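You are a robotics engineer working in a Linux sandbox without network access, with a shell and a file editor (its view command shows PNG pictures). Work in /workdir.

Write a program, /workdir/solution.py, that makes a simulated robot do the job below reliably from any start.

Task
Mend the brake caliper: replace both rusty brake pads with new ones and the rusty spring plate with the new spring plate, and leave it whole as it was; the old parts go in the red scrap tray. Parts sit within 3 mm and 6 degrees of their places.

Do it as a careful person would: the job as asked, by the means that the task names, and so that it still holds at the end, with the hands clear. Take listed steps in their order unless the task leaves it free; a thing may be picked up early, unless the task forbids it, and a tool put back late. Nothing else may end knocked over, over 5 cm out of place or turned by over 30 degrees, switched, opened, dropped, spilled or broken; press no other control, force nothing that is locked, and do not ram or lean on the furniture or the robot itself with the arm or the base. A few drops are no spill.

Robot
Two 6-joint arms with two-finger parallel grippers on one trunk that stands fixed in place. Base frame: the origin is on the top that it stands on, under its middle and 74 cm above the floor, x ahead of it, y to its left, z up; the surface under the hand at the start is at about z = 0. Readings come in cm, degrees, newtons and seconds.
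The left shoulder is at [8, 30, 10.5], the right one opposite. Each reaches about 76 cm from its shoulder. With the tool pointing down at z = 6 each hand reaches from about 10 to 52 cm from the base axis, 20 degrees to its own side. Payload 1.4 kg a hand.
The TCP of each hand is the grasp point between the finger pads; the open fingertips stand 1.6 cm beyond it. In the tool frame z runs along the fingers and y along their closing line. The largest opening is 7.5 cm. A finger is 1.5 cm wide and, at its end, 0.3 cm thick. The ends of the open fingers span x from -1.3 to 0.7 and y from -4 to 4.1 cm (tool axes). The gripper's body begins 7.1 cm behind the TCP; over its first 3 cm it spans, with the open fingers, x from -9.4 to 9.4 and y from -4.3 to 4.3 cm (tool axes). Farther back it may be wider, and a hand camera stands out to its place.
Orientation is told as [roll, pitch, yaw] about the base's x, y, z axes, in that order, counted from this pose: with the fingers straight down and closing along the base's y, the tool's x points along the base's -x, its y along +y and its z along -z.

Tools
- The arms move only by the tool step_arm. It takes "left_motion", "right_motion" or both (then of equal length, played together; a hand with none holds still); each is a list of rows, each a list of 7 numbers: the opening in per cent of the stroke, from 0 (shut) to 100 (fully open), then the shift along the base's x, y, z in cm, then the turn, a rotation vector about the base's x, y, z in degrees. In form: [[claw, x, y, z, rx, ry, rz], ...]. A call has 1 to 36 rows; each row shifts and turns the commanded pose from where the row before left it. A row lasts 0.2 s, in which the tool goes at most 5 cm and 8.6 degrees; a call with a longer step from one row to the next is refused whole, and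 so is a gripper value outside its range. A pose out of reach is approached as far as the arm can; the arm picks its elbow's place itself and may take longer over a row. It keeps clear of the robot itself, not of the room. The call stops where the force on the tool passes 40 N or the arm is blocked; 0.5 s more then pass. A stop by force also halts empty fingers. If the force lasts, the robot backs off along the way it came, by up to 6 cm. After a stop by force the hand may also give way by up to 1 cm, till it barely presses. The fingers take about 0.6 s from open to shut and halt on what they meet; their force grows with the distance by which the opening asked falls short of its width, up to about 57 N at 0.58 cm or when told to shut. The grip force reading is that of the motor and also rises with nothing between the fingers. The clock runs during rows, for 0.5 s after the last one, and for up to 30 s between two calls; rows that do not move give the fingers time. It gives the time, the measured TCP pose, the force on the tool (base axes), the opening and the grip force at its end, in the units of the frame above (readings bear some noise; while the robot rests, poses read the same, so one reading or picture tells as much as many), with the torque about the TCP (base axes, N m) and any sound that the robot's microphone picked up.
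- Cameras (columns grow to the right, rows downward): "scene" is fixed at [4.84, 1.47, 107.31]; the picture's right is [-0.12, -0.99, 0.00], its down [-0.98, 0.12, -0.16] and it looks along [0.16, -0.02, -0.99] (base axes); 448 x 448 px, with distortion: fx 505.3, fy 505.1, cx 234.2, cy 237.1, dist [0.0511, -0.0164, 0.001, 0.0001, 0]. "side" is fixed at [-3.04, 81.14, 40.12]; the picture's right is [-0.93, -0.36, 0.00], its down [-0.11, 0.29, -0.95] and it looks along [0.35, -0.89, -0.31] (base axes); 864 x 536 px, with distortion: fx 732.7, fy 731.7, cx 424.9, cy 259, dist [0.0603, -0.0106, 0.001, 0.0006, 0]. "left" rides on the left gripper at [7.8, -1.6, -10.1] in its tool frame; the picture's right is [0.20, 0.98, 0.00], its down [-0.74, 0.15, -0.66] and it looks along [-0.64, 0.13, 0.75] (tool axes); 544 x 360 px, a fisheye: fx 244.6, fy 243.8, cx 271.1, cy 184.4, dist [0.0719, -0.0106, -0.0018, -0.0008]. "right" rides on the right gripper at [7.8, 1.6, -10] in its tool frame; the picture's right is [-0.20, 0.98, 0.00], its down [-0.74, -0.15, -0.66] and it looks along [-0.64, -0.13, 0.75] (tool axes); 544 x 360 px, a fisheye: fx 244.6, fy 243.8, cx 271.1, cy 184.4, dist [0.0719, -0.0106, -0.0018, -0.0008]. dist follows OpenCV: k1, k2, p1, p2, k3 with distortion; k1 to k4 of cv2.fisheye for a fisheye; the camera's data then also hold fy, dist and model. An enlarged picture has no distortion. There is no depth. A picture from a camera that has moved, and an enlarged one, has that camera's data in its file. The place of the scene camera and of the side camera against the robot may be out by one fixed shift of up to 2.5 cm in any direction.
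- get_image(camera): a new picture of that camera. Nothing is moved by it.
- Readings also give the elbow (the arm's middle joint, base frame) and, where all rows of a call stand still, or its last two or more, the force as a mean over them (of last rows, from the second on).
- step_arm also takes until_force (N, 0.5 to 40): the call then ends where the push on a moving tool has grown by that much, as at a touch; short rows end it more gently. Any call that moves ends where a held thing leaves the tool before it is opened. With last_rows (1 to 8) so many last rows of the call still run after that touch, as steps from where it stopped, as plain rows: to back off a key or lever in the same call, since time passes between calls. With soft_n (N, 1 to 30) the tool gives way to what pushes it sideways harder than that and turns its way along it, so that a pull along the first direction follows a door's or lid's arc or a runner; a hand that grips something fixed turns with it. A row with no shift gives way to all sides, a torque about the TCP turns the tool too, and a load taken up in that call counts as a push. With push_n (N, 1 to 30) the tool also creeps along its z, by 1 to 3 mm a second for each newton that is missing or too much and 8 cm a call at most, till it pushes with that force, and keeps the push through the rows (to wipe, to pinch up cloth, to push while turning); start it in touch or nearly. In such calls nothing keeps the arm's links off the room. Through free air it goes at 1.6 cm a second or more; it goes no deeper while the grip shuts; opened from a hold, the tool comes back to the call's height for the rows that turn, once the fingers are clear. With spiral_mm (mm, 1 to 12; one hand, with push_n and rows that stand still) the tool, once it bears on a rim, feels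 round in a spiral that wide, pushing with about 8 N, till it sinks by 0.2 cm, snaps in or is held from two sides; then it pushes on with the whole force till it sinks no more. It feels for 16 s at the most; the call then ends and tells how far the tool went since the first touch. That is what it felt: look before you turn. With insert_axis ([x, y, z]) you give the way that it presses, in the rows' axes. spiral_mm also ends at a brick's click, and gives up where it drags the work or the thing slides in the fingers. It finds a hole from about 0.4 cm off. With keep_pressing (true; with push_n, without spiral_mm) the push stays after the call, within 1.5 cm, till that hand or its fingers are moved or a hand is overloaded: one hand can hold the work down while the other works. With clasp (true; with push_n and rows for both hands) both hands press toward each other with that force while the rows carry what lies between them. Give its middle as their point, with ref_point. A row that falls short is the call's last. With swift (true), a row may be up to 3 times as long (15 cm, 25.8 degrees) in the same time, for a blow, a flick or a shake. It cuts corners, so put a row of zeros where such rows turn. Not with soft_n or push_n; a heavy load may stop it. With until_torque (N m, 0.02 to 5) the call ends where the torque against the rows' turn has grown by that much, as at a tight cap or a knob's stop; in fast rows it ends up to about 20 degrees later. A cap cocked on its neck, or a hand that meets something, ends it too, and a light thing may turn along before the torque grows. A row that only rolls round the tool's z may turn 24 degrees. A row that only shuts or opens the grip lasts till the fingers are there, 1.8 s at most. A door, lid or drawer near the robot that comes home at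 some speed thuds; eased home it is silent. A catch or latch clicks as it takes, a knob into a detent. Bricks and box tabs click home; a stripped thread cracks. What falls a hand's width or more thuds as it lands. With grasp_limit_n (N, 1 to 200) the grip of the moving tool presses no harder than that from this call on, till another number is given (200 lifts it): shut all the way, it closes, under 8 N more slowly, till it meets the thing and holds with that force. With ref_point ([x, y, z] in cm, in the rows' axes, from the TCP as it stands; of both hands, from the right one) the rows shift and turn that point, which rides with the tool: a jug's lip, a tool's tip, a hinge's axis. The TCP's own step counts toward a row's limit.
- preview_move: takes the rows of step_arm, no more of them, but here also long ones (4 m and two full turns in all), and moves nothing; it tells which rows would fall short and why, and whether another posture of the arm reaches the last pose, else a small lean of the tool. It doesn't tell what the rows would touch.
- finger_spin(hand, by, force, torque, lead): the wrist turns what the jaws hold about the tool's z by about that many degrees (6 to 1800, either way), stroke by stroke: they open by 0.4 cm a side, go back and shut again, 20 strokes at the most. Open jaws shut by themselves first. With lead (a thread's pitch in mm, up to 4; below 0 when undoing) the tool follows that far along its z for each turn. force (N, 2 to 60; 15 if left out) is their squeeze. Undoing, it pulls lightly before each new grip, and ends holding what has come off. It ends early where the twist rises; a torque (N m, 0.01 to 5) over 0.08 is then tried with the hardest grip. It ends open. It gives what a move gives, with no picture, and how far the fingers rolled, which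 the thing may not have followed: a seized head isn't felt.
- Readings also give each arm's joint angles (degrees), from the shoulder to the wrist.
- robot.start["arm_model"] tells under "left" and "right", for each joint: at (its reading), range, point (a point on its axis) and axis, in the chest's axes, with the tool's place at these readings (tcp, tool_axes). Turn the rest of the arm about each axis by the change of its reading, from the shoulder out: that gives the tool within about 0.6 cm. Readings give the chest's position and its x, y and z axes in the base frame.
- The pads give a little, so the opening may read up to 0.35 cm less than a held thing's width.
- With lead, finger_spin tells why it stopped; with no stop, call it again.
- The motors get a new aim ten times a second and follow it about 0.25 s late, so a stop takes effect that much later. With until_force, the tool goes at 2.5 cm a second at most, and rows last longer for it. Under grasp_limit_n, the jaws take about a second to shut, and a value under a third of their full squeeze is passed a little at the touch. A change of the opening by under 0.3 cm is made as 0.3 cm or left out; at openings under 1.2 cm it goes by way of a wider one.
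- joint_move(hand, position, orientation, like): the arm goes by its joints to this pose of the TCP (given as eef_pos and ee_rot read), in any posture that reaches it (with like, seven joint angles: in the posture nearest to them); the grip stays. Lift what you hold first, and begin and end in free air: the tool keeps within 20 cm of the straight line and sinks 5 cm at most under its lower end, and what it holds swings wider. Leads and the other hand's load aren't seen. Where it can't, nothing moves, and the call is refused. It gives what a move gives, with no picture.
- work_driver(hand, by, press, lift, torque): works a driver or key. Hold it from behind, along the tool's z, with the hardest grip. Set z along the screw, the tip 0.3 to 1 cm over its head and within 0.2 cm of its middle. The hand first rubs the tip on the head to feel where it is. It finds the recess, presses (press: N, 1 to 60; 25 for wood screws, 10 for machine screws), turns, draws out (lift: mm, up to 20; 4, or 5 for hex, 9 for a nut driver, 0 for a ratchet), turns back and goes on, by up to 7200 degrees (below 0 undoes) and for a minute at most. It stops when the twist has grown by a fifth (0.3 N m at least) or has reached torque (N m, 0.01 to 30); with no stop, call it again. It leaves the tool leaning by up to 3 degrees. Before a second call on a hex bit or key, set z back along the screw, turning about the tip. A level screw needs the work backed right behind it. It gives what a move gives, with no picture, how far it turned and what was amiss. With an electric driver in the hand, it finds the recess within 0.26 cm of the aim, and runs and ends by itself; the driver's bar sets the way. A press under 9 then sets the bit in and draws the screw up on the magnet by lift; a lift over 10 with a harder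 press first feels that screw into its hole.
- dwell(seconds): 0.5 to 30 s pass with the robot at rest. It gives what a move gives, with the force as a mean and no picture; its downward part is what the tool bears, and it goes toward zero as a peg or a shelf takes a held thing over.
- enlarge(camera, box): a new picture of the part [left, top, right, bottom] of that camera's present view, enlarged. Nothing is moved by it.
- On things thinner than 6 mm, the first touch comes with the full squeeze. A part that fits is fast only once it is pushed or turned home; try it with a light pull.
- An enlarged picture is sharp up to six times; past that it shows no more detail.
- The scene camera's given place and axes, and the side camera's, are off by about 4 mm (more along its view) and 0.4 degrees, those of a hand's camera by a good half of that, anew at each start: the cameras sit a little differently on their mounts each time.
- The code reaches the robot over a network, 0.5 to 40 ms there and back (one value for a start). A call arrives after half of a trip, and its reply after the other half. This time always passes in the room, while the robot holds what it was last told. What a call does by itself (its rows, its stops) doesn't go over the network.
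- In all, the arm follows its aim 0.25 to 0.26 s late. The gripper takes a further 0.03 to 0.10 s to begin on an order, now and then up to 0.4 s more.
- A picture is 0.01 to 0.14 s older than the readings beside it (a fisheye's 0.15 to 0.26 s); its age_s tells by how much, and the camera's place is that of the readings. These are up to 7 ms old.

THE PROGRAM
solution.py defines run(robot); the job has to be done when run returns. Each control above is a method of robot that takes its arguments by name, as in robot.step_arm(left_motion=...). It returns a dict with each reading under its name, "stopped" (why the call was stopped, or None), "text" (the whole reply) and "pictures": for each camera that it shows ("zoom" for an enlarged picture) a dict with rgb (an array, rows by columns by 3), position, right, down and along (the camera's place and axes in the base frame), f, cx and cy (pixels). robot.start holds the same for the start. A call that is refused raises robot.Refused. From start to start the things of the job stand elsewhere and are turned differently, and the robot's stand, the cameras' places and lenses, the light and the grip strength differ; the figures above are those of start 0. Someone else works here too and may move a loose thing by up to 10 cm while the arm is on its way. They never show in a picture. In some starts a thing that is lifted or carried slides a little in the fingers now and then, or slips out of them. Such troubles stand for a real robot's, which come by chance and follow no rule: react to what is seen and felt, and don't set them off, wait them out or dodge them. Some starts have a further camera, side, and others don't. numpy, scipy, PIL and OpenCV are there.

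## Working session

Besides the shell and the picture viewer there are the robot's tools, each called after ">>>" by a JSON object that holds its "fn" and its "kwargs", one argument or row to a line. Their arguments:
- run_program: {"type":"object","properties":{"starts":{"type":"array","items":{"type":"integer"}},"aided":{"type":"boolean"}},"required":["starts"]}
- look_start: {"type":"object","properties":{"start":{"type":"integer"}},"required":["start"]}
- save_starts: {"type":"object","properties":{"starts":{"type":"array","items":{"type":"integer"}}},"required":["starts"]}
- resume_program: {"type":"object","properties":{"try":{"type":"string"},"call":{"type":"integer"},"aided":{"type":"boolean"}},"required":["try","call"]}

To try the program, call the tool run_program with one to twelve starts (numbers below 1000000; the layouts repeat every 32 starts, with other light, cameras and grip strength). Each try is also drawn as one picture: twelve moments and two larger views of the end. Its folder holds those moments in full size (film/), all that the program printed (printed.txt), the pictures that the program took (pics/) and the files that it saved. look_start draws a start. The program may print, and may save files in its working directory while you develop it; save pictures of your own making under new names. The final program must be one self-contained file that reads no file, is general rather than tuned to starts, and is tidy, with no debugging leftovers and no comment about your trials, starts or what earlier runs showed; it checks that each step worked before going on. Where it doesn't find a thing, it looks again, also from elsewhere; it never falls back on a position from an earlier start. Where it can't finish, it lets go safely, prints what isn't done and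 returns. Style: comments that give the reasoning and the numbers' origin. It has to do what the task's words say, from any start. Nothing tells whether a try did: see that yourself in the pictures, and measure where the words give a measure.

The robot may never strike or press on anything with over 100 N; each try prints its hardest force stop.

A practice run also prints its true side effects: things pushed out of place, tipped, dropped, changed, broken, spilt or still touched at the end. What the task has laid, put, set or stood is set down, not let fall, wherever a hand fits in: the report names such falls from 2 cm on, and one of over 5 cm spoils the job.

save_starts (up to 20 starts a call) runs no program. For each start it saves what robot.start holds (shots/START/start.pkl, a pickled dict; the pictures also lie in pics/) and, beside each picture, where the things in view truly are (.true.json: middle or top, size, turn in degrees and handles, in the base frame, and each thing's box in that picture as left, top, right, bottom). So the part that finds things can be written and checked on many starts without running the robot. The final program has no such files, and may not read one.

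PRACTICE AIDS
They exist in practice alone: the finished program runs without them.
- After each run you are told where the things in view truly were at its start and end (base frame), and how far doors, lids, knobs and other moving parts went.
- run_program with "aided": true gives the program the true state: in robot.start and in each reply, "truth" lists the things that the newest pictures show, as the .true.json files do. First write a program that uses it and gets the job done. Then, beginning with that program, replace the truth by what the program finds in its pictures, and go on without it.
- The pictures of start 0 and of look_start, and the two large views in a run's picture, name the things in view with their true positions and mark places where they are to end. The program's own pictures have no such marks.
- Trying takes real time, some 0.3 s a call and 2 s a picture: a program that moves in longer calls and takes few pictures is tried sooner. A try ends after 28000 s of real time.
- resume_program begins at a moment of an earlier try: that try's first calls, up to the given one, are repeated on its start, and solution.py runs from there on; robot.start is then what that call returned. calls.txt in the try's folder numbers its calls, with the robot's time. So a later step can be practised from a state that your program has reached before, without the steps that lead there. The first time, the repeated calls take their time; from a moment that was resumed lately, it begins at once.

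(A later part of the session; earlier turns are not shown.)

```bash
cd /workdir && cat src/a_geom.py src/b_cam.py src/c_shape.py src/d_parts.py src/d_things.py
```

```text
import collections
import contextlib
import copy
import itertools

import cv2
import numpy as np
from scipy import ndimage
from scipy.spatial import ConvexHull
from scipy.spatial.distance import cdist
from scipy.spatial.transform import Rotation


# ---------------------------------------------------------------------------
# Poses (4 x 4 matrices; cm and degrees)
# ---------------------------------------------------------------------------

DOWN = np.diag([-1.0, 1.0, -1.0])  # the tool's axes at roll = pitch = yaw = 0


def rot(v):
    """The matrix of a rotation vector."""
    return cv2.Rodrigues(np.radians(np.asarray(v, float)))[0]


def rvec(R):
    """The rotation vector of a matrix."""
    return np.degrees(Rotation.from_matrix(R[:3, :3]).as_rotvec())


def pose(p=(0, 0, 0), R=None):
    T = np.eye(4)
    T[:3, 3] = p
    if R is not None:
        T[:3, :3] = R
    return T


def move(x=0.0, y=0.0, z=0.0):
    return pose((x, y, z))


def turn(x=0.0, y=0.0, z=0.0):
    return pose(R=rot((x, y, z)))


def flat(x, y, yaw, z=0.0):
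    return pose((x, y, z), rot((0, 0, yaw)))


def inv(T):
    return pose(-T[:3, :3].T @ T[:3, 3], T[:3, :3].T)


def apply(T, P):
    return np.asarray(P, float) @ T[:3, :3].T + T[:3, 3]


def yaw_of(T):
    return np.degrees(np.arctan2(T[1, 0] - T[0, 1], T[0, 0] + T[1, 1]))


def norm(v):
    return float(np.linalg.norm(v))


def unit(v):
    v = np.asarray(v, float)
    return v / (np.linalg.norm(v, axis=-1, keepdims=True) + 1e-12)


def square(M):
    """The rotation nearest to a matrix of rounded axes."""
    u, _, v = np.linalg.svd(np.asarray(M, float))
    return u @ v


def gap(A, B):
    """Shift and turn (in the frame that both are given in) from pose A to pose B."""
    return np.r_[B[:3, 3] - A[:3, 3], rvec(B[:3, :3] @ A[:3, :3].T)]


def nudge(T, d):
    """Pose T after the shift and turn d, the inverse of gap."""
    return pose(T[:3, 3] + d[:3], rot(d[3:]) @ T[:3, :3])


def twist(d):
    return pose(d[:3], rot(d[3:]))


def tilt_of(T):
    return np.degrees(np.arccos(np.clip(T[2, 2], -1, 1)))


# ---------------------------------------------------------------------------
# Pictures
# ---------------------------------------------------------------------------

class Picture:
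    """A picture with its lens model; T is the camera's pose (x right, y down, z along)."""

    def __init__(self, data):
        self.rgb = np.ascontiguousarray(data["rgb"][..., :3])
        self.h, self.w = self.rgb.shape[:2]
        self.T = pose(data["position"], square(np.array([data["right"], data["down"], data["along"]]).T))
        self.f = np.array([data["f"], data.get("fy", data["f"])], float)
        self.c = np.array([data["cx"], data["cy"]], float)
        self.model = data.get("model")
        self.k = np.array(data.get("dist", [0] * 5), float)
        self._features = {}

    def _fisheye(self, t):
        t2, k = np.minimum(t * t, 2.5), self.k
        return 1 + t2 * (k[0] + t2 * (k[1] + t2 * (k[2] + t2 * k[3])))

    def pixels(self, X):
        """Where points, given in the camera's frame, appear."""
        if self.model == "fisheye":
            r = np.hypot(X[..., 0], X[..., 1]) + 1e-9
            t = np.arctan2(r, X[..., 2])
            return X[..., :2] * (t * self._fisheye(t) / r)[..., None] * self.f + self.c
        u = X[..., :2] / np.maximum(X[..., 2:], 1e-3)
        if self.model:
            k, x, y = self.k, u[..., :1], u[..., 1:]
            r2 = np.minimum(x * x + y * y, 1.5)
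            skew = np.concatenate([2 * k[2] * x * y + k[3] * (r2 + 2 * x * x),
                                   k[2] * (r2 + 2 * y * y) + 2 * k[3] * x * y], -1)
            u = u * (1 + r2 * (k[0] + r2 * (k[1] + r2 * k[4]))) + np.clip(skew, -0.02, 0.02)
        return u * self.f + self.c

    def project(self, P):
        return self.pixels(apply(inv(self.T), P))

    def rays(self, uv):
        """The unit directions, in the camera's frame, in which pixels look."""
        d = (np.asarray(uv, float) - self.c) / self.f
        if self.model == "fisheye":
            r = np.linalg.norm(d, axis=-1, keepdims=True) + 1e-9
            t = r
            for _ in range(7):
                t = r / self._fisheye(t)
            return np.concatenate([d / r * np.sin(t), np.cos(t)], -1)
        u, one = d, np.ones_like(d[..., :1])
        for _ in range(5 if self.model else 0):
            u = u + d - (self.pixels(np.concatenate([u, one], -1)) - self.c) / self.f
        return unit(np.concatenate([u, one], -1))

    def on_level(self, uv, z):
        """Where the pixels' rays meet the level plane at height z."""
        d = self.rays(uv) @ self.T[:3, :3].T
        return self.T[:3, 3] + d * (z - self.T[2, 3]) / np.minimum(d[..., 2:], -1e-3)

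    def inside(self, uv, border=3):
        ok = (uv[..., 0] > border) & (uv[..., 0] < self.w - 1 - border)
        ok &= (uv[..., 1] > border) & (uv[..., 1] < self.h - 1 - border)
        if self.model == "fisheye":  # the image circle ends just inside the picture's width
            ok &= np.linalg.norm(uv - self.c, axis=-1) < 0.48 * self.w
        return ok

    def features(self, blur):
        """Lightness, yellowness and redness; the last two hardly change with the light."""
        if blur not in self._features:
            rgb = cv2.GaussianBlur(self.rgb.astype(np.float32), (0, 0), blur)
            self._features[blur] = tint(rgb)
        return self._features[blur]


def tint(rgb):
    r, g, b = rgb[..., 0], rgb[..., 1], rgb[..., 2]
    mean = (r + g + b) / 3 + 20  # the 20 keeps the grain of dark parts down
    return np.stack([np.log(mean), (0.5 * (r + g) - b) / mean, (r - g) / mean], -1).astype(np.float32)


def sample(image, uv):
    """Bilinear lookup at an array (n, m, 2) of pixels."""
    uv = np.asarray(uv, np.float32)
    return cv2.remap(image, uv[..., 0], uv[..., 1], cv2.INTER_LINEAR, borderMode=cv2.BORDER_REPLICATE)


def shoot(robot, camera, lens, T, points):
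    """A new picture from a camera at pose T; given points, only the part of it around them, enlarged."""
    if points is None:
        return Picture(robot.get_image(camera=camera)["pictures"][camera])
    uv, size = lens.pixels(apply(inv(T), points)), np.array([lens.w, lens.h])
    low, high = np.clip(uv.min(0), 0, size), np.clip(uv.max(0), 0, size)
    side = np.clip((high - low).max() + 20, 100, 300)  # beyond six times, enlarging shows no more
    corner = np.clip((low + high - side) / 2, 0, size - side)
    box = [int(v) for v in (*corner, *(corner + side))]
    return Picture(robot.enlarge(camera=camera, box=box)["pictures"]["zoom"])


class Stand:
    """A camera that is fixed in the room; shift is by how much its place is off, once that is known."""

    def __init__(self, robot, name):
        self.robot, self.name, self.lens = robot, name, Picture(robot.start["pictures"][name])
        self.shift, self.aligned = np.eye(4), False

    def picture(self, points=None):
        pic = shoot(self.robot, self.name, self.lens, self.shift @ self.lens.T, points)
        pic.T = self.shift @ pic.T
        return pic


# ---------------------------------------------------------------------------
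# Shapes: unions of convex solids
# ---------------------------------------------------------------------------

# The materials and their typical colours; GREY is the bench and the robot.
GREY, YELLOW, NAVY, BLUE, RUST, BLACK, STEEL, WOOD, RED = range(9)
TINTS = tint(np.array([(120, 120, 120), (180, 130, 25), (50, 70, 115), (25, 85, 190), (125, 72, 52),
                       (30, 30, 30), (180, 180, 180), (205, 165, 110), (170, 45, 45)], np.float32))


class Shape:
    def __init__(self, solids):
        self.solids = solids
        planes, first, ends, sides, material, corners = [], [], [], [], [], []
        for stuff, points in solids:
            hull = ConvexHull(points)
            eq = hull.equations
            same = (np.abs(eq[:, None] - eq[None]).max(-1) < 1e-5).argmax(1)
            kept, face = np.unique(same, return_inverse=True)
            for i, simplex in enumerate(hull.simplices):
                for k, j in enumerate(hull.neighbors[i]):
                    if i < j and face[i] != face[j]:
                        ends.append(np.delete(simplex, k) + len(corners))
                        sides.append((face[i] + len(planes), face[j] + len(planes)))
            first.append(len(planes))
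            planes.extend(eq[kept])
            material.extend([stuff] * len(kept))
            corners.extend(points)
        self.planes, self.first = np.array(planes, np.float32), np.array(first)
        self.ends, self.sides = np.array(ends, int).reshape(-1, 2), np.array(sides, int).reshape(-1, 2)
        self.material, self.corners = np.array(material), np.array(corners, float)
        self.solid = np.repeat(np.arange(len(first)), np.diff(np.r_[first, len(planes)]))
        self.low, self.high = self.corners.min(0), self.corners.max(0)
        self.middle = (self.low + self.high) / 2
        self.radius = np.linalg.norm(self.corners - self.middle, axis=1).max()

    def outline(self, spacing):
        """Points along all edges, one to a cube of that size; they stand for the shape in clearance tests."""
        a, b = self.corners[self.ends[:, 0]], self.corners[self.ends[:, 1]]
        lines = [np.linspace(p, q, int(2 * norm(q - p) / spacing) + 2) for p, q in zip(a, b)]
        P = np.vstack([self.corners, *lines])
        return P[np.unique(np.floor(P / spacing), axis=0, return_index=True)[1]]

    def cast(self, origin, dirs):
        """Distance to the first hit (inf for none) and the plane hit, for rays in the shape's frame."""
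        depth, plane = np.full(len(dirs), np.inf), np.zeros(len(dirs), int)
        to = self.middle - origin
        along = dirs @ to
        near = np.flatnonzero((to @ to - along ** 2 < self.radius ** 2) & (along > -self.radius))
        height = (self.planes[:, :3] @ origin + self.planes[:, 3]).astype(np.float32)
        for i in range(0, len(near), 2000):
            part = near[i:i + 2000]
            rate = self.planes[:, :3] @ dirs[part].T.astype(np.float32)
            rate[np.abs(rate) < 1e-7] = 1e-7
            t = -height[:, None] / rate
            into = np.where(rate < 0, t, -np.inf)
            enter = np.maximum.reduceat(into, self.first)
            leave = np.minimum.reduceat(np.where(rate > 0, t, np.inf), self.first)
            enter[(enter > leave) | (enter < 0)] = np.inf
            solid = enter.argmin(0)
            depth[part] = enter.min(0)
            plane[part] = np.where(self.solid[:, None] == solid, into, -np.inf).argmax(0)
        return depth, plane

    def distance(self, P):
        """A lower bound of the points' distance from the shape; negative inside it."""
        height = self.planes[:, :3] @ P.T + self.planes[:, 3:]
        return np.maximum.reduceat(height, self.first).min(0)


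def block(stuff, x, y, z):
    return [(stuff, np.array([(a, b, c) for a in x for b in y for c in z], float))]


def plate(stuff, x, profile):
    """A convex profile of (y, z) points, drawn out along x."""
    return [(stuff, np.array([(a, b, c) for a in x for b, c in profile], float))]


def bevelled(stuff, x, y, z, bevel):
    """A block with its upper edges cut off."""
    top = block(stuff, (x[0] + bevel, x[1] - bevel), (y[0] + bevel, y[1] - bevel), z[1:])[0][1]
    return [(stuff, np.vstack([block(stuff, x, y, (z[0], z[1] - bevel))[0][1], top]))]


def turned(stuff, rings, y, z, n=20):
    """A body of revolution about a line along x; rings are (x, radius)."""
    a = np.arange(n) * 2 * np.pi / n
    return [(stuff, np.vstack([np.c_[np.full(n, x), y + r * np.cos(a), z + r * np.sin(a)] for x, r in rings]))]


def mirrored(solids, *axes):
    for axis in axes:
        flip = np.where(np.arange(3) == axis, -1, 1)
        solids = solids + [(stuff, points * flip) for stuff, points in solids]
    return solids


def placed(solids, T):
    return [(stuff, apply(T, points)) for stuff, points in solids]


# ---------------------------------------------------------------------------
# The things of the job. Their sizes were measured in close-up pictures.
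# The caliper's frame has its origin on the bench under its middle, x along the
# pins toward their heads, y along the pads and z up.
# ---------------------------------------------------------------------------

WALL_IN, WALL_OUT, WALL_TOP = 2.63, 4.0, 9.4  # the two walls that carry the pins
WINDOW, BRIDGE_TOP = 5.08, 9.0                # the bridges join the walls at y = +-WINDOW
DISC_TOP = 6.6
PAD_HEIGHT, PAD_PLATE, PAD_TAB = 8.8, 0.5, 2.4
HANDLE_HEIGHT, HANDLE_WIDTH = 3.4, 1.6        # the bow on the spring plate
SHAFT, HEAD, HEAD_RADIUS = 8.5, 2.2, 0.63     # a pin
TRAY_FLOOR, TRAY_RIM, TRAY_INSIDE = 0.4, 3.5, (10.2, 11.2)

# Where the parts sit in the caliper, and the new pads in their holder.
PAD_SEATS = [turn(z=a) @ move(2.57, 0, 2.8) for a in (0, 180)]
SPRING_SEAT = move(z=7.2)
PIN_SEATS = [move(WALL_OUT, y, 8.48) for y in (-3.8, 3.8)]
HOLDER_SEATS = [turn(z=a) @ move(3.56, 0, 0.4) for a in (0, 180)]


def caliper_solids():
    x = (WALL_IN, WALL_OUT)
    quarter = plate(YELLOW, x, [(2.9, 1), (5.2, 1), (7.2, 4), (7.2, 8.4), (6.2, WALL_TOP), (3.3, WALL_TOP), (2.9, 9)])
    quarter += plate(YELLOW, x, [(1.8, 1), (2.9, 1), (2.9, 6.3), (1.8, 4.8)])
    quarter += turned(YELLOW, [(WALL_OUT, 2.0), (5.45, 2.0), (6.1, 1.6)], 3.9, 4.1)
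    quarter += turned(BLACK, [(WALL_OUT, 0.68), (4.45, 0.68)], 6.3, 6.6, 6)
    quarter += block(YELLOW, (1.08, WALL_IN), (WINDOW, 6.4), (1, 6.8))
    bridge = plate(YELLOW, (-WALL_IN, WALL_IN), [(WINDOW, 6.8), (7.2, 6.8), (7.2, 8.4), (6.6, BRIDGE_TOP),
                                                 (WINDOW + 0.3, BRIDGE_TOP), (WINDOW, BRIDGE_TOP - 0.3)])
    return (bevelled(NAVY, (-8.5, 8.5), (-8.8, 8.8), (0, 1), 0.2) + mirrored(quarter, 0, 1) + mirrored(bridge, 1)
            + mirrored(block(YELLOW, x, (-1.8, 1.8), (1, 4.8)), 0) + block(GREY, (-1, 1), (-8, 8), (1, DISC_TOP)))


def pad_solids(stuff, lining):
    """The origin is at the foot of the plate's back; the lining faces -x."""
    x, top = (-PAD_PLATE, 0), PAD_HEIGHT
    half = plate(stuff, x, [(1.2, 5.2), (1.8, 5.2), (1.2, 6)])
    half += plate(stuff, x, [(2.8, 5.2), (4.8, 5.2), (4.8, 6.2), (4.4, 6.6), (3.2, 6.6), (2.8, 6.2)])
    tab = plate(stuff, x, [(-1.2, 5.2), (1.2, 5.2), (1.2, top - 0.5), (0.7, top), (-0.7, top), (-1.2, top - 0.5)])
    return (block(stuff, x, (-5, 5), (0, 5.2)) + tab + mirrored(half, 1)
            + bevelled(lining, (-1.5, -PAD_PLATE), (-4.7, 4.7), (0, 4.4), 0.13))


def spring_solids(stuff):
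    """The origin is under the handle; the wings, which the pins hold down, lie along y."""
    half = block(stuff, (-1.95, 1.95), (0.78, 1.6), (0, 0.14))
    half += plate(stuff, (-0.9, 0.9), [(1.6, 0), (1.46, 0.14), (2.0, 0.88), (2.05, 0.74)])
    half += block(stuff, (-0.9, 0.9), (2.0, 4.9), (0.74, 0.88))
    half += block(stuff, (-0.9, 0.9), (0.66, HANDLE_WIDTH / 2), (0, HANDLE_HEIGHT))
    return block(stuff, (-0.9, 0.9), (-0.66, 0.66), (HANDLE_HEIGHT - 0.14, HANDLE_HEIGHT)) + mirrored(half, 1)


def pin_solids():
    """The origin is on the axis where the head begins; the shaft points along -x."""
    return (turned(BLACK, [(0, HEAD_RADIUS), (HEAD - 0.2, HEAD_RADIUS), (HEAD, HEAD_RADIUS - 0.2)], 0, 0)
            + turned(STEEL, [(0, 0.24), (0.45 - SHAFT, 0.24), (-SHAFT, 0.04)], 0, 0))


def holder_solids():
    y = (-5.6, 5.6)
    return (block(WOOD, (-5, 5), y, (0, 0.4)) + block(WOOD, (-1.95, 1.95), y, (0.4, 2.35))
            + mirrored(block(WOOD, (3.7, 5), y, (0.4, 2.35)), 0))


def tray_solids():
    (a, b), z = TRAY_INSIDE, (0, TRAY_RIM)
    return (block(RED, (-a, a), (-b, b), (0, TRAY_FLOOR)) + mirrored(block(RED, (a, 11), (-12, 12), z), 0)
            + mirrored(block(RED, (-a, a), (b, 12), z), 1))


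def finger_solids():
    """In the tool's frame, shut: a blade that flares away from the camera. Rows are z, x from, x to, thickness."""
    cuts = [(1.6, -0.45, 0.7, 0.25), (0.3, -1.55, 0.8, 0.5), (-3.8, -5, 1.15, 2.2), (-5.3, -9.2, 1.5, 2.3)]
    rings = [[(x, y, z) for x in (x0, x1) for y in (0, thick)] for z, x0, x1, thick in cuts]
    return [(GREY, np.array(a + b, float)) for a, b in zip(rings, rings[1:])]


def palm_solids():
    """The rest of the hand: rail, housing, motor and the camera on its bracket."""
    return (block(GREY, (-9.4, 1.9), (-5.5, 5.5), (-7.1, -5.2)) + block(GREY, (-9.4, 1.9), (-4.3, 4.3), (-10.1, -7.1))
            + block(GREY, (-8, -0.4), (-3.8, 3.8), (-19, -10.1)))


CALIPER, HOLDER, TRAY, PIN = map(Shape, (caliper_solids(), holder_solids(), tray_solids(), pin_solids()))
OLD_PAD, NEW_PAD = Shape(pad_solids(RUST, BLACK)), Shape(pad_solids(BLUE, GREY))
OLD_SPRING, NEW_SPRING = Shape(spring_solids(RUST)), Shape(spring_solids(STEEL))
HEADS = Shape(sum((placed(pin_solids()[:1], T) for T in PIN_SEATS), []))
FINGERS = [Shape(mirrored(finger_solids(), 1)[k:k + 3]) for k in (0, 3)]
PALM = Shape(palm_solids())
CAMERA = Shape(block(GREY, (0, 9.6), (-2.9, 2.9), (-13, -9.8)))


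# ---------------------------------------------------------------------------
# How the things lie and how they are held
# ---------------------------------------------------------------------------

TIP = 1.6  # the fingertips stand this far beyond the TCP
UP = np.array([0.0, 0.0, 1.0])
Grasp = collections.namedtuple("Grasp", "T thickness opening")  # T: the tool in the thing's frame


def tool(p, yaw, lean=0.0):
    """A tool pose: the hand camera looks along 'yaw', and the fingers lean that way."""
    return pose(p, rot((0, 0, yaw)) @ rot((0, -lean, 0)) @ DOWN)


def grasps(point, depth, yaws, leans, thickness, opening):
    """Grasps with the fingertips 'depth' beyond a point of the thing."""
    return [Grasp(tool(point, yaw, lean) @ move(z=depth - TIP), thickness, opening) for lean in leans for yaw in yaws]


def resting(shape, T, level=0.0):
    """Pose T, lifted or lowered until the shape touches that level."""
    return move(z=level - apply(T, shape.corners)[:, 2].min()) @ T


class Thing:
    """offset is its pose in its carrier, the thing that it sits in, or else on the bench; None while not known."""

    rests = [np.eye(4)]               # how it can lie, the handiest way first
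    twins = [np.eye(4), turn(z=180)]  # the turns that leave it as it was

    def __init__(self, name, shape, colour, carrier=None, offset=None, seat=None):
        self.name, self.shape, self.colour, self.points = name, shape, colour, shape.outline(0.7)
        self.carrier, self.offset, self.seat = carrier, offset, seat
        self.rests = [resting(shape, pose(-apply(T, shape.middle)) @ T) for T in self.rests]

    @property
    def T(self):
        if self.carrier is None:
            return self.offset
        return None if self.carrier.T is None else self.carrier.T @ self.offset

    def put(self, T, carrier=None):
        self.carrier, self.offset = carrier, T if carrier is None else inv(carrier.T) @ T

    def middle(self):
        return apply(self.T, self.shape.middle)


# Of a part: weight (N) is from the arm's sag; way_out is its straight way from its seat; 'proper'
# grasps suit the caliper, 'makeshift' ones serve to move it from where no proper one can be had;
# tips are turns about its y from which it settles into a resting pose without falling far.

class Pad(Thing):
    weight, way_out, tips = 2.5, 7.4 * UP, (0, 38, -38, 46, -46)
    rests, twins = [np.eye(4), turn(y=-90), turn(y=90)], [np.eye(4)]
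    # On the faces of the tab, down to the height of the ears; or, when it lies flat, on the tab's edges.
    proper = grasps((-PAD_PLATE / 2, 0, PAD_HEIGHT - 2.2), 0, (90, -90), (20, 25, 15, 30, 10), PAD_PLATE, 2.4)
    makeshift = (grasps((-PAD_PLATE / 2, 0, PAD_HEIGHT - 2.2), 0, (90, -90), (20, 5, 35, -10, -25), PAD_PLATE, 2.4)
                 + grasps((-PAD_PLATE / 2, 0, PAD_HEIGHT - 1.4), 0, (0, 180), (50, 65, 85, -50, -65, -85), PAD_TAB, 4.0))


class Spring(Thing):
    weight, way_out, tips = 0.4, 2.4 * UP, (0, 15, -15, 30, -30)
    rests = [np.eye(4), turn(y=108), turn(x=148.4)]  # upright, on its side, on the handle and a wing's end
    # On the handle. At a lean near 18 degrees the flared fingers have room between the pads' tabs.
    proper = grasps((0, 0, HANDLE_HEIGHT - 1.5), 0, (0, 180), (18, 22, 14), HANDLE_WIDTH, 2.8)
    makeshift = (grasps((0, 0, HANDLE_HEIGHT - 1.5), 0, (0,), (5, 30, -10, 45, -25, -40), HANDLE_WIDTH, 2.8)
                 + grasps((0, 0, HANDLE_HEIGHT - 1.5), 0, (90,), (15, 0, 30, -15, -30), 1.8, 3.2)
                 + grasps((0, 0, HANDLE_HEIGHT - 1), 0.5, (0,), (60, -60, 75, -75, 100, -100), HANDLE_WIDTH, 2.8))


class Pin(Thing):
    weight, way_out = 0.3, np.array([SHAFT, 0, 0])
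    rests, twins = [turn(y=-2.8)], [np.eye(4)]  # on the rim of its head and the end of its shaft
    # On the head, with the shaft under the camera; the bench keeps the fingertips from going deeper.
    proper = grasps((1.4, 0, 0), 0.5, (0,), (7, 12), 2 * HEAD_RADIUS, 3.0)
    pulling = grasps((1.4, 0, 0), 0.9, (0,), (10, 15, 20), 2 * HEAD_RADIUS, 3.0)
    makeshift = (grasps((1.4, 0, 0), 0.4, (0, 180), (10, 25, -5, 40), 2 * HEAD_RADIUS, 3.0)
                 + grasps((-1.5, 0, 0), 0.25, (0, 180), (10, 25), 0.48, 2.4))




class Bench:
    """The things of the job; those that sit in no other have yet to be found."""

    def __init__(self):
        self.caliper, self.tray = Thing("caliper", CALIPER, YELLOW), Thing("tray", TRAY, RED)
        self.holder = Thing("pad holder", HOLDER, BLUE)
        self.pins = [Pin("pin", PIN, STEEL, self.caliper, T, T) for T in PIN_SEATS]
        self.old = [Spring("rusty spring plate", OLD_SPRING, RUST, self.caliper, SPRING_SEAT, SPRING_SEAT)]
        self.old += [Pad("rusty pad", OLD_PAD, RUST, self.caliper, T, T) for T in PAD_SEATS]
        self.pads = [Pad("new pad", NEW_PAD, BLUE, self.holder, *Ts) for Ts in zip(HOLDER_SEATS, PAD_SEATS)]
        self.spring = Spring("new spring plate", NEW_SPRING, STEEL, seat=SPRING_SEAT)
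        self.things = [self.caliper, self.tray, self.holder, *self.pins, *self.old, *self.pads, self.spring]
```

```bash
cd /workdir && cat src/e_track.py src/f_chain.py src/g_arm.py
```

```text
# ---------------------------------------------------------------------------
# Fitting shapes to pictures by their edges
# ---------------------------------------------------------------------------

def cast(things, dirs):
    """Depth, material and normal of what rays meet; things are (shape, pose in the camera's frame)."""
    depth, stuff, normal = np.full(len(dirs), np.inf), np.full(len(dirs), GREY), np.zeros((len(dirs), 3))
    for shape, T in things:
        d, plane = shape.cast(inv(T)[:3, 3], dirs @ T[:3, :3])
        hit = d < depth
        depth[hit], stuff[hit] = d[hit], shape.material[plane[hit]]
        normal[hit] = shape.planes[plane[hit], :3] @ T[:3, :3].T
    return depth, stuff, normal


class Edges:
    """Points along those edges of a shape that a picture should show."""

    def __init__(self, pic, shape, T, others=(), count=500):
        eye = inv(T)[:3, 3]
        facing = (shape.planes[:, :3] @ eye + shape.planes[:, 3] > 0)[shape.sides]
        normals = shape.planes[shape.sides, :3]
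        sharp = (normals[:, 0] * normals[:, 1]).sum(1) < 0.88
        ends = shape.ends[(facing[:, 0] != facing[:, 1]) | (facing.all(1) & sharp)]
        # Cut the edges finely, then thin the pieces in view out to an even spacing in the picture.
        a, b = shape.corners[ends[:, 0]], shape.corners[ends[:, 1]]
        length = np.linalg.norm(b - a, axis=1)
        away = max(norm(eye - shape.middle) - 0.5 * shape.radius, 6.0)
        pieces = np.ceil(length / max(3 * away / pic.f[0], 0.04)).astype(int)
        edge = np.repeat(np.arange(len(ends)), pieces)
        share = (np.arange(len(edge)) - np.repeat(np.cumsum(pieces) - pieces, pieces) + 0.5) / pieces[edge]
        step = (b - a)[edge]
        P = a[edge] + step * share[:, None]
        X = apply(T, P)
        uv = pic.pixels(X)
        tangent = pic.pixels(apply(T, P + step / pieces[edge, None])) - uv
        size = np.linalg.norm(tangent, axis=1) * (pic.inside(uv, 5) & (X[:, 2] > 1))
        spacing = max(size.sum() / (2.2 * count), 2.5)
        keep = np.flatnonzero(np.diff(np.floor(np.r_[0, np.cumsum(size)] / spacing)) > 0)
        P, X, uv, across = P[keep], X[keep], uv[keep], unit(tangent[keep, ::-1] * (1, -1))
        # An edge shows where nothing hides it and the two sides of it differ.
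        things, far = [(shape, T), *others], np.linalg.norm(X, axis=1)
        side = max(0.6, 0.02 * pic.f[0] / away)
        d0, s0, n0 = cast(things, pic.rays(uv - side * across))
        d1, s1, n1 = cast(things, pic.rays(uv + side * across))
        near = np.minimum(d0, d1)
        jump = np.maximum(d0, d1) > near + 0.5
        shows = (np.abs(near - far) < 0.1 + 5 * side * far / pic.f[0])
        shows &= jump | (s0 != s1) | ((n0 * n1).sum(1) < 0.88)
        self.P, self.uv, self.across = P[shows], uv[shows], across[shows]
        self.change, self.spacing = TINTS[s1[shows]] - TINTS[s0[shows]], spacing
        self.worth = np.where((s0 == RED) & (s1 == RED), 0.3, 1.0)[shows]  # the tray's inner edges are round and faint

    def strength(self, slope):
        """How well slopes (point, place, feature) across the edges suit the materials beside them."""
        hue = self.change[:, 1:]
        coloured = np.linalg.norm(hue, axis=1) > 0.25
        along = (slope[..., 1:] * unit(hue)[:, None].astype(np.float32)).sum(-1)
        light = np.abs(slope[..., 0])
        # Between colours, the hue must change the right way; elsewhere any change counts.
        by_hue = np.maximum(along + 0.25 * light, 0)
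        by_light = np.sqrt(light ** 2 + 0.3 * (slope[..., 1:] ** 2).sum(-1))
        return np.where(coloured[:, None], by_hue, 0.8 * by_light)

    def candidates(self, pic, reach, blur):
        """The offsets (pixels) and weights of the likely edges across each point."""
        step = max(0.5, blur / 2)
        at = np.arange(-np.ceil(reach / step) - 2, np.ceil(reach / step) + 3) * step
        line = self.uv[:, None] + at[None, :, None] * self.across[:, None]
        aside = (self.across[:, ::-1] * (1, -1) * min(0.33 * self.spacing, 3))[:, None]
        image = pic.features(blur)
        profile = sum(sample(image, line + k * aside) for k in (-1, 0, 1)) / 3
        s = self.strength((profile[:, 2:] - profile[:, :-2]) * (1.25 * (blur + 0.5) / step))
        left, mid, right = s[:, :-2], s[:, 1:-1], s[:, 2:]
        peak = (mid > left) & (mid >= right) & pic.inside(line[:, 2:-2], 1)
        offset = at[2:-2] + step * 0.5 * (left - right) / np.minimum(left - 2 * mid + right, -1e-9)
        weight = np.where(peak, mid ** 2 / (mid ** 2 + 0.12 ** 2), 0)
        best = np.argsort(-weight, axis=1)[:, :6]
        return np.take_along_axis(np.where(peak, offset, 0), best, 1), np.take_along_axis(weight, best, 1)

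    def rates(self, pic, T):
        """Pixels by which each edge goes across itself per unit of the six shifts and turns of pose T."""
        base = pic.pixels(apply(T, self.P))
        moved = [pic.pixels(apply(T @ twist(d), self.P)) - base for d in np.eye(6) * 0.01]
        return np.stack([(m * self.across).sum(1) for m in moved], 1) / 0.01

    def best_shift(self, pic, reach, blur):
        """The shift in the picture that lays the most edges on seen ones."""
        image, across = pic.features(blur), self.across.astype(np.float32)
        gx, gy = (cv2.Sobel(image, cv2.CV_32F, k, 1 - k) * (0.31 * (blur + 0.5)) for k in (1, 0))
        a = np.arange(-np.ceil(reach / blur), np.ceil(reach / blur) + 1) * blur
        shifts = np.stack(np.meshgrid(a, a), -1).reshape(-1, 2)
        uv = self.uv[:, None] + shifts
        s = self.strength(sample(gx, uv) * across[:, :1, None] + sample(gy, uv) * across[:, 1:, None]) ** 2
        score = np.average(s / (s + 0.15 ** 2) * pic.inside(uv), 0, self.worth)
        return shifts[score.argmax()], score.max()


def doubt(sizes, about=np.eye(4)):
    """The covariance of a pose whose shifts and turns have these doubts in the frame 'about' of its own."""
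    R, A = about[:3, :3], np.zeros((6, 6))
    A[:3, :3] = A[3:, 3:] = R
    A[:3, 3:] = np.radians(np.cross(about[:3, 3], R.T).T)
    return A @ np.diag(np.square(sizes)) @ A.T


class Fit:
    """A shape's pose T, as fitted to a picture from a guess.

    slack: how far off (cm) the guess may be. prior: the covariance of the guess in the shape's own
    six shifts and turns. others: (shape, pose) of what may hide it or lie behind it.
    score is the share of its edges that the picture shows; spread the covariance of the pose.
    """

    def __init__(self, pic, shape, guess, others, slack, prior):
        self.T, self.score, self.count, self.spread = guess, 0.0, 0, prior
        first = T = inv(pic.T) @ guess
        others = [(s, inv(pic.T) @ M) for s, M in others]
        scale = pic.f[0] / norm(apply(T, shape.middle))
        finest = max(1.0, 0.025 * scale)  # the models are true to about 0.025 cm
        width, stiffness = max(0.5 * slack * scale, finest), np.linalg.inv(self.spread)
        if width > 4 * finest:
            edges, blur = Edges(pic, shape, T, others, 300), max(1.5, width / 8)
            if len(edges.P) < 12:
                return
            shift, _ = edges.best_shift(pic, 2 * width, blur)
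            middle = edges.P.mean(0)
            rate = (pic.pixels(apply(T, middle + 0.01 * np.eye(3))) - pic.pixels(apply(T, middle))).T / 0.01
            gain = self.spread[:3, :3] @ rate.T
            T = T @ pose(gain @ np.linalg.solve(rate @ gain + np.eye(2), shift))
            width = max(3 * blur, 2 * finest)
        for w in np.geomspace(width, finest, 2 + int(2 * np.log(width / finest))):
            edges = Edges(pic, shape, T, others, 800)
            if len(edges.P) < 12:
                return
            offset, weight = edges.candidates(pic, 2.5 * w, round(max(0.7, w / 3), 1))
            J, x, strayed = edges.rates(pic, T), np.zeros(6), gap(np.eye(4), inv(first) @ T)
            for k in range(6):
                like = weight * np.exp(-0.5 * ((offset - (J @ x)[:, None]) / (w * (1 - 0.07 * k))) ** 2)
                total = like.sum(1)
                seen = (like * offset).sum(1) / (total + 1e-9)
                belief = total / (total + 0.15) / (10 * w * w)  # some ten neighbours err together
                H = J.T @ (J * belief[:, None]) + stiffness
                x = np.linalg.solve(H, J.T @ (belief * seen) - stiffness @ strayed)
            T = T @ twist(x)
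        self.T, self.count, self.spread = pic.T @ T, len(J), np.linalg.inv(H)
        self.score = np.average(like.max(1), weights=edges.worth)


# ---------------------------------------------------------------------------
# An arm's geometry
# ---------------------------------------------------------------------------

JOINTS = [0, 1, 3, 4, 5, 6]  # the third of the seven readings is no joint


def read_pose(reply, side):
    R = Rotation.from_euler("xyz", reply[side + "_ee_rot"], degrees=True).as_matrix()
    return pose(reply[side + "_eef_pos"], R @ DOWN)


class Chain:
    def __init__(self, start, side):
        model, chest = start["arm_model"][side], pose(start["chest position"], square(np.array(start["chest axes"]).T))
        self.home = np.array(model["at"])[JOINTS]
        self.low, self.high = np.array(model["range"])[JOINTS].T
        self.points = apply(chest, np.array(model["point"])[JOINTS])
        self.axes = unit(np.array(model["axis"])[JOINTS]) @ chest[:3, :3].T
        self.rest = chest @ pose(model["tcp"], square(np.array(model["tool_axes"]).T))
        self.base = self.points[0]

    def mounted(self, M, zero):
        """The same arm on a mount that is off by M, with joints that read less than they are by 'zero'."""
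        other = copy.copy(self)
        other.points, other.axes, other.rest = apply(M, self.points), self.axes @ M[:3, :3].T, M @ self.rest
        other.low, other.high = self.low + zero, self.high + zero
        return other

    def walk(self, q):
        """The tool's pose, and each joint's point and axis, at joint angles q."""
        R, p, points, axes = np.eye(3), np.zeros(3), [], []
        for point, axis, angle in zip(self.points, self.axes, q - self.home):
            points.append(R @ point + p)
            axes.append(R @ axis)
            R = R @ rot(axis * angle)
            p = points[-1] - R @ point
        return pose(p, R) @ self.rest, np.array(points), np.array(axes)

    def forward(self, q):
        return self.walk(q)[0]

    def margin(self, q):
        return np.minimum(q - self.low, self.high - q).min()

    def solve(self, T, q=None):
        """Joint angles for pose T, and their least distance from a limit (very low if out of reach)."""
        if q is None:
            q = self.home.copy()
            to, was = T[:3, 3] - 24 * T[:3, 2] - self.base, self.rest[:3, 3] - self.base
            q[0] += np.degrees(np.arctan2(to[1], to[0]) - np.arctan2(was[1], was[0])) * self.axes[0, 2]
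        q = np.array(q, float)
        for _ in range(30):
            F, points, axes = self.walk(q)
            d = gap(F, T)
            miss = np.r_[d[:3], 20 * np.radians(d[3:])]  # a radian counts as the hand's length
            if norm(miss) < 0.005:
                q -= 360 * np.round((q - (self.low + self.high) / 2) / 360)
                return q, self.margin(q)
            J = np.vstack([np.cross(axes, F[:3, 3] - points).T, 20 * axes.T])
            step = np.degrees(np.linalg.solve(J.T @ J + 0.3 * np.eye(6), J.T @ miss))
            q += step * min(1, 30 / np.abs(step).max())
        return q, -90.0


# ---------------------------------------------------------------------------
# The working arm: its calibration and its moves
# ---------------------------------------------------------------------------

class Trouble(Exception):
    """A step did not go as meant."""


STROKE = 7.5
# Degrees by which friction keeps each joint behind its aim; the aim leads by as much.
LAG = np.array([0.09, 0.19, 0.17, 0.6, 0.6, 0.63])
# Degrees by which the play in its gear keeps each link behind its motor.
PLAY = np.array([0.13, 0.03, 0.02, 0.01, 0.06, 0.05])
# Degrees per N m by which each motor stays behind its aim, and by which each link stays behind its motor.
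YIELD = 1 / np.array([5.3, 5.3, 5.3, 0.24, 0.24, 0.24])
FLEX = np.array([0.07, 0.07, 0.07, 0.26, 0.3, 0.3])
# The unknowns of the calibration, and their doubt before the first picture: the joints' zeros,
# the give of the outer four per N m of weight, the arm's mount, the camera's mount, and the
# x, y and yaw of the caliper, which is bolted down and so serves as the yardstick.
ZERO, GIVE, MOUNT, EYE, MARK = slice(0, 6), slice(6, 10), slice(10, 16), slice(16, 22), slice(22, 25)
DOUBT = np.array([1.5, 1.5, 1.5, 2.5, 2.5, 2.5, 0.15, 0.25, 0.3, 0.3, 0.7, 0.7, 0.7, 1, 1, 0.5,
                  0.2, 0.25, 0.3, 0.22, 0.22, 0.22, 5, 5, 10])


class Arm:
    """Poses and joint angles given to and by this class are the true ones, not the readings."""

    def __init__(self, robot, side):
        self.robot, self.side = robot, side
        self.chain, self.real = Chain(robot.start, side), Chain(robot.start, side)
        self.error, self.doubt = np.zeros(25), np.diag(DOUBT ** 2)
        self.error[GIVE] = 0.1, 0.4, 0.5, 0.8
        self.drift, self.effort, self.heading = np.zeros(6), np.zeros(6), np.zeros(6)
        self.burden, self.opening, self.rested, self.aligned = (0.0, np.zeros(3)), STROKE, True, False
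        self.take(robot.start)
        self.aim = read_pose(robot.start, side)
        self.lens = Picture(robot.start["pictures"][side])
        self.eye = inv(self.aim) @ self.lens.T

    def locate(self, read):
        self.reading = self.chain.solve(read, self.reading)[0]
        self.q = self.reading + self.bend(self.reading, self.error)
        self.T = self.real.forward(self.q)

    def take(self, reply):
        self.reading = np.array(reply[self.side + "_joint angles"])[JOINTS]
        self.locate(read_pose(reply, self.side))
        self.width = reply[self.side + "_finger_gap"]
        self.force = np.array(reply[self.side + "_ft_force"])
        self.text = reply["text"]

    # -- calibration

    def torque(self, q):
        """What the motors exert beyond the arm's own weight; burden is a held thing's weight and its middle."""
        T, points, axes = self.chain.walk(q)
        return self.effort + np.cross(axes, apply(T, self.burden[1]) - points)[:, 2] * self.burden[0] / 100

    def bend(self, q, error):
        """True less read joint angles."""
        T, points, axes = self.chain.walk(q)
        # Rough middles and masses (kg) of the forearm, the two wrist motors and the hand.
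        middles = np.array([(points[2] + points[3]) / 2, points[3], points[4], T[:3, 3] - 11 * T[:3, 2]])
        weights = np.outer([0.9, 0.4, 0.35, 0.8], (0, 0, -0.1))
        load = [axes[j] @ np.cross(middles[j - 2:] - points[j], weights[j - 2:]).sum(0) for j in range(2, 6)]
        return error[ZERO] + np.r_[0, 0, error[GIVE] * load] - FLEX * self.torque(q) - PLAY * self.heading

    def camera(self, error):
        q = self.reading + self.bend(self.reading, error)
        return twist(error[MOUNT]) @ self.chain.forward(q) @ self.eye @ twist(error[EYE])

    def learn(self, pic, fit, is_mark):
        """A Kalman step from a fit of the caliper, or of a thing that stands level on the bench."""
        seen = inv(pic.T) @ fit.T
        level = flat(*fit.T[:2, 3], yaw_of(fit.T))

        def miss(error):
            return gap(np.eye(4), inv(flat(*error[MARK]) if is_mark else level) @ self.camera(error) @ seen)

        # The model is not exact, so what was learnt in other postures counts for a little less.
        self.doubt[ZERO, ZERO] += np.diag(np.square(0.1 * LAG))
        r = miss(self.error)
        J = np.stack([miss(self.error + 0.01 * d) - r for d in np.eye(25)], 1) / 0.01
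        # Play in the joints leaves about 0.04 cm and 0.15 degrees unexplained.
        noise = fit.spread + np.diag(np.square([0.04] * 3 + [0.15] * 3))
        if not is_mark:
            noise += np.diag([1e4, 1e4, 0, 0, 0, 1e4])
        weight = np.linalg.inv(J @ self.doubt @ J.T + noise)
        if r @ weight @ r > 60:  # far beyond chance for six numbers: a wrong fit
            return False
        gain = self.doubt @ J.T @ weight
        self.error, self.doubt = self.error - gain @ r, self.doubt - gain @ J @ self.doubt
        self.real = self.chain.mounted(twist(self.error[MOUNT]), self.error[ZERO])
        self.locate(self.chain.forward(self.reading))
        pic.T = self.camera(self.error)
        fit.T = pic.T @ seen
        return True

    def picture(self, points=None):
        if not self.rested:  # the soft joints creep on, and a picture is a quarter of a second old
            self.take(self.robot.dwell(seconds=0.7))
            self.rested = True
        pic = shoot(self.robot, self.side, self.lens, self.camera(self.error), points)
        self.locate(pic.T @ inv(self.eye))
        pic.T = self.camera(self.error)
        return pic

    # -- moves

    def send(self, steps):
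        rows = [[100 * self.opening / STROKE, *map(float, d)] for d in steps]
        for i in range(0, len(rows), 36):
            reply = self.robot.step_arm(**{self.side + "_motion": rows[i:i + 36]})
            self.take(reply)
            self.rested = False
            if reply["stopped"]:
                self.aim, self.effort = read_pose(reply, self.side), np.zeros(6)
                self.locate(self.aim)
                raise Trouble(f"the move was stopped: {reply['stopped']}")

    def jaws(self, opening):
        self.opening = opening
        self.send([np.zeros(6)])

    def play(self, path, rest=0, effort=np.zeros(6)):
        """Go through joint angles, a row each, and rest for some rows; effort is torque to exert besides."""
        steps, last, travel, self.effort = [], self.q, np.zeros(6), effort
        for q in path:
            travel = np.clip(travel + q - last, -0.4, 0.4)
            self.heading = np.clip(self.heading + (q - last) / 0.15, -1, 1)
            lead = LAG * np.tanh(travel / 0.2) + self.drift + YIELD * self.torque(q)
            aim = self.chain.forward(q - self.bend(q, self.error) + lead)
            d = gap(self.aim, aim)
            n = int(max(norm(d[:3]) / 4.9, norm(d[3:]) / 8.5)) + 1
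            steps += [d / n] * n
            self.aim, last = aim, q
        self.send(steps + [np.zeros(6)] * rest)

    def sail(self, path, rest=0):
        """Play a path through free air; its miss at the end is partly lasting, and is allowed for from then on."""
        self.play(path, rest)
        if norm(gap(self.real.forward(path[-1]), self.T)[:3]) > 1.5:  # more than friction and sag explain
            raise Trouble("something is in the way")
        self.drift = np.clip(self.drift + 0.35 * (path[-1] - self.q), -1, 1)

    def bear(self, R, force, point):
        """Exert a pure force at a point of the tool, from where it is, while holding its axes at R.

        The wrist is so soft that a plain lead of the aim would tip the hand by a degree a newton.
        """
        at = apply(self.T, point)
        q = self.angles(pose(at - R @ point, R))
        _, points, axes = self.real.walk(q)
        self.play([q], rest=1, effort=np.cross(axes, at - points) @ force / 100)

    def angles(self, T, near=None):
        q, margin = self.real.solve(T, self.q if near is None else near)
        if margin < 0.5:
            raise Trouble("a pose is out of reach")
        return q

    def glide(self, *goals, pace=1.0, rest=0):
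        """Straight lines through poses, at about 'pace' cm a row."""
        path, last = [self.q], self.T
        for goal in goals:
            d = gap(last, goal)
            n = int(max(norm(d[:3]), norm(d[3:]) / 3) / pace) + 1
            for k in range(1, n + 1):
                path.append(self.angles(nudge(last, d * k / n), path[-1]))
            last = goal
        self.sail(path[1:], rest)

    def travel(self, corners, pace):
        """Straight lines in joint space, starting and ending gently."""
        corners = np.array([self.q, *corners])
        length = np.r_[0, np.cumsum(np.abs(np.diff(corners, axis=0) * (1.3, 1.3, 1, 1, 1, 0.6)).max(1) + 1e-6)]
        n = int(length[-1] / pace) + 3
        at = np.cumsum(np.minimum(np.minimum(np.arange(1, n + 1), np.arange(n, 0, -1)), 3))
        self.sail(np.stack([np.interp(at / at[-1] * length[-1], length, c) for c in corners.T], 1), rest=1)

    def settle(self, goal, tolerance=0.1, point=(0, 0, 0)):
        """In free air, go to a pose, and correct until a point that rides with the tool is where it should be."""
        for _ in range(5):
            self.glide(goal)
            if norm(apply(goal, point) - apply(self.T, point)) < tolerance and norm(gap(goal, self.T)[3:]) < 0.7:
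                break

    def push(self, start, shift, step, give):
        """Go from a pose along a line, a step a call; stop where the tool stays behind by more than 'give'."""
        n = int(np.ceil(norm(shift) / step))
        for k in range(1, n + 1):
            goal = pose(np.multiply(shift, k / n)) @ start
            self.play([self.angles(goal)])
            if gap(self.T, goal)[:3] @ unit(shift) > give:
                return False
        return True

    def drive(self, R, point, way, length, force):
        """Move a point of the tool along 'way' against a tight fit, with a force that grows until it yields.

        It ends after 'length', at a snap or at the most force that the soft wrist can lead by, and
        tells how far the point has gone.
        """
        start, gone = apply(self.T, point), 0.0
        for _ in range(40):
            self.bear(R, force * way, point)
            step = (apply(self.T, point) - start) @ way - gone
            gone += step
            if gone > length or force > 27 or "snap" in self.text or "pop" in self.text:
                break
            force = max(1.0, force + (2 if step < 0.08 else 2.5 * (0.45 - step)))
        return gone, force
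```

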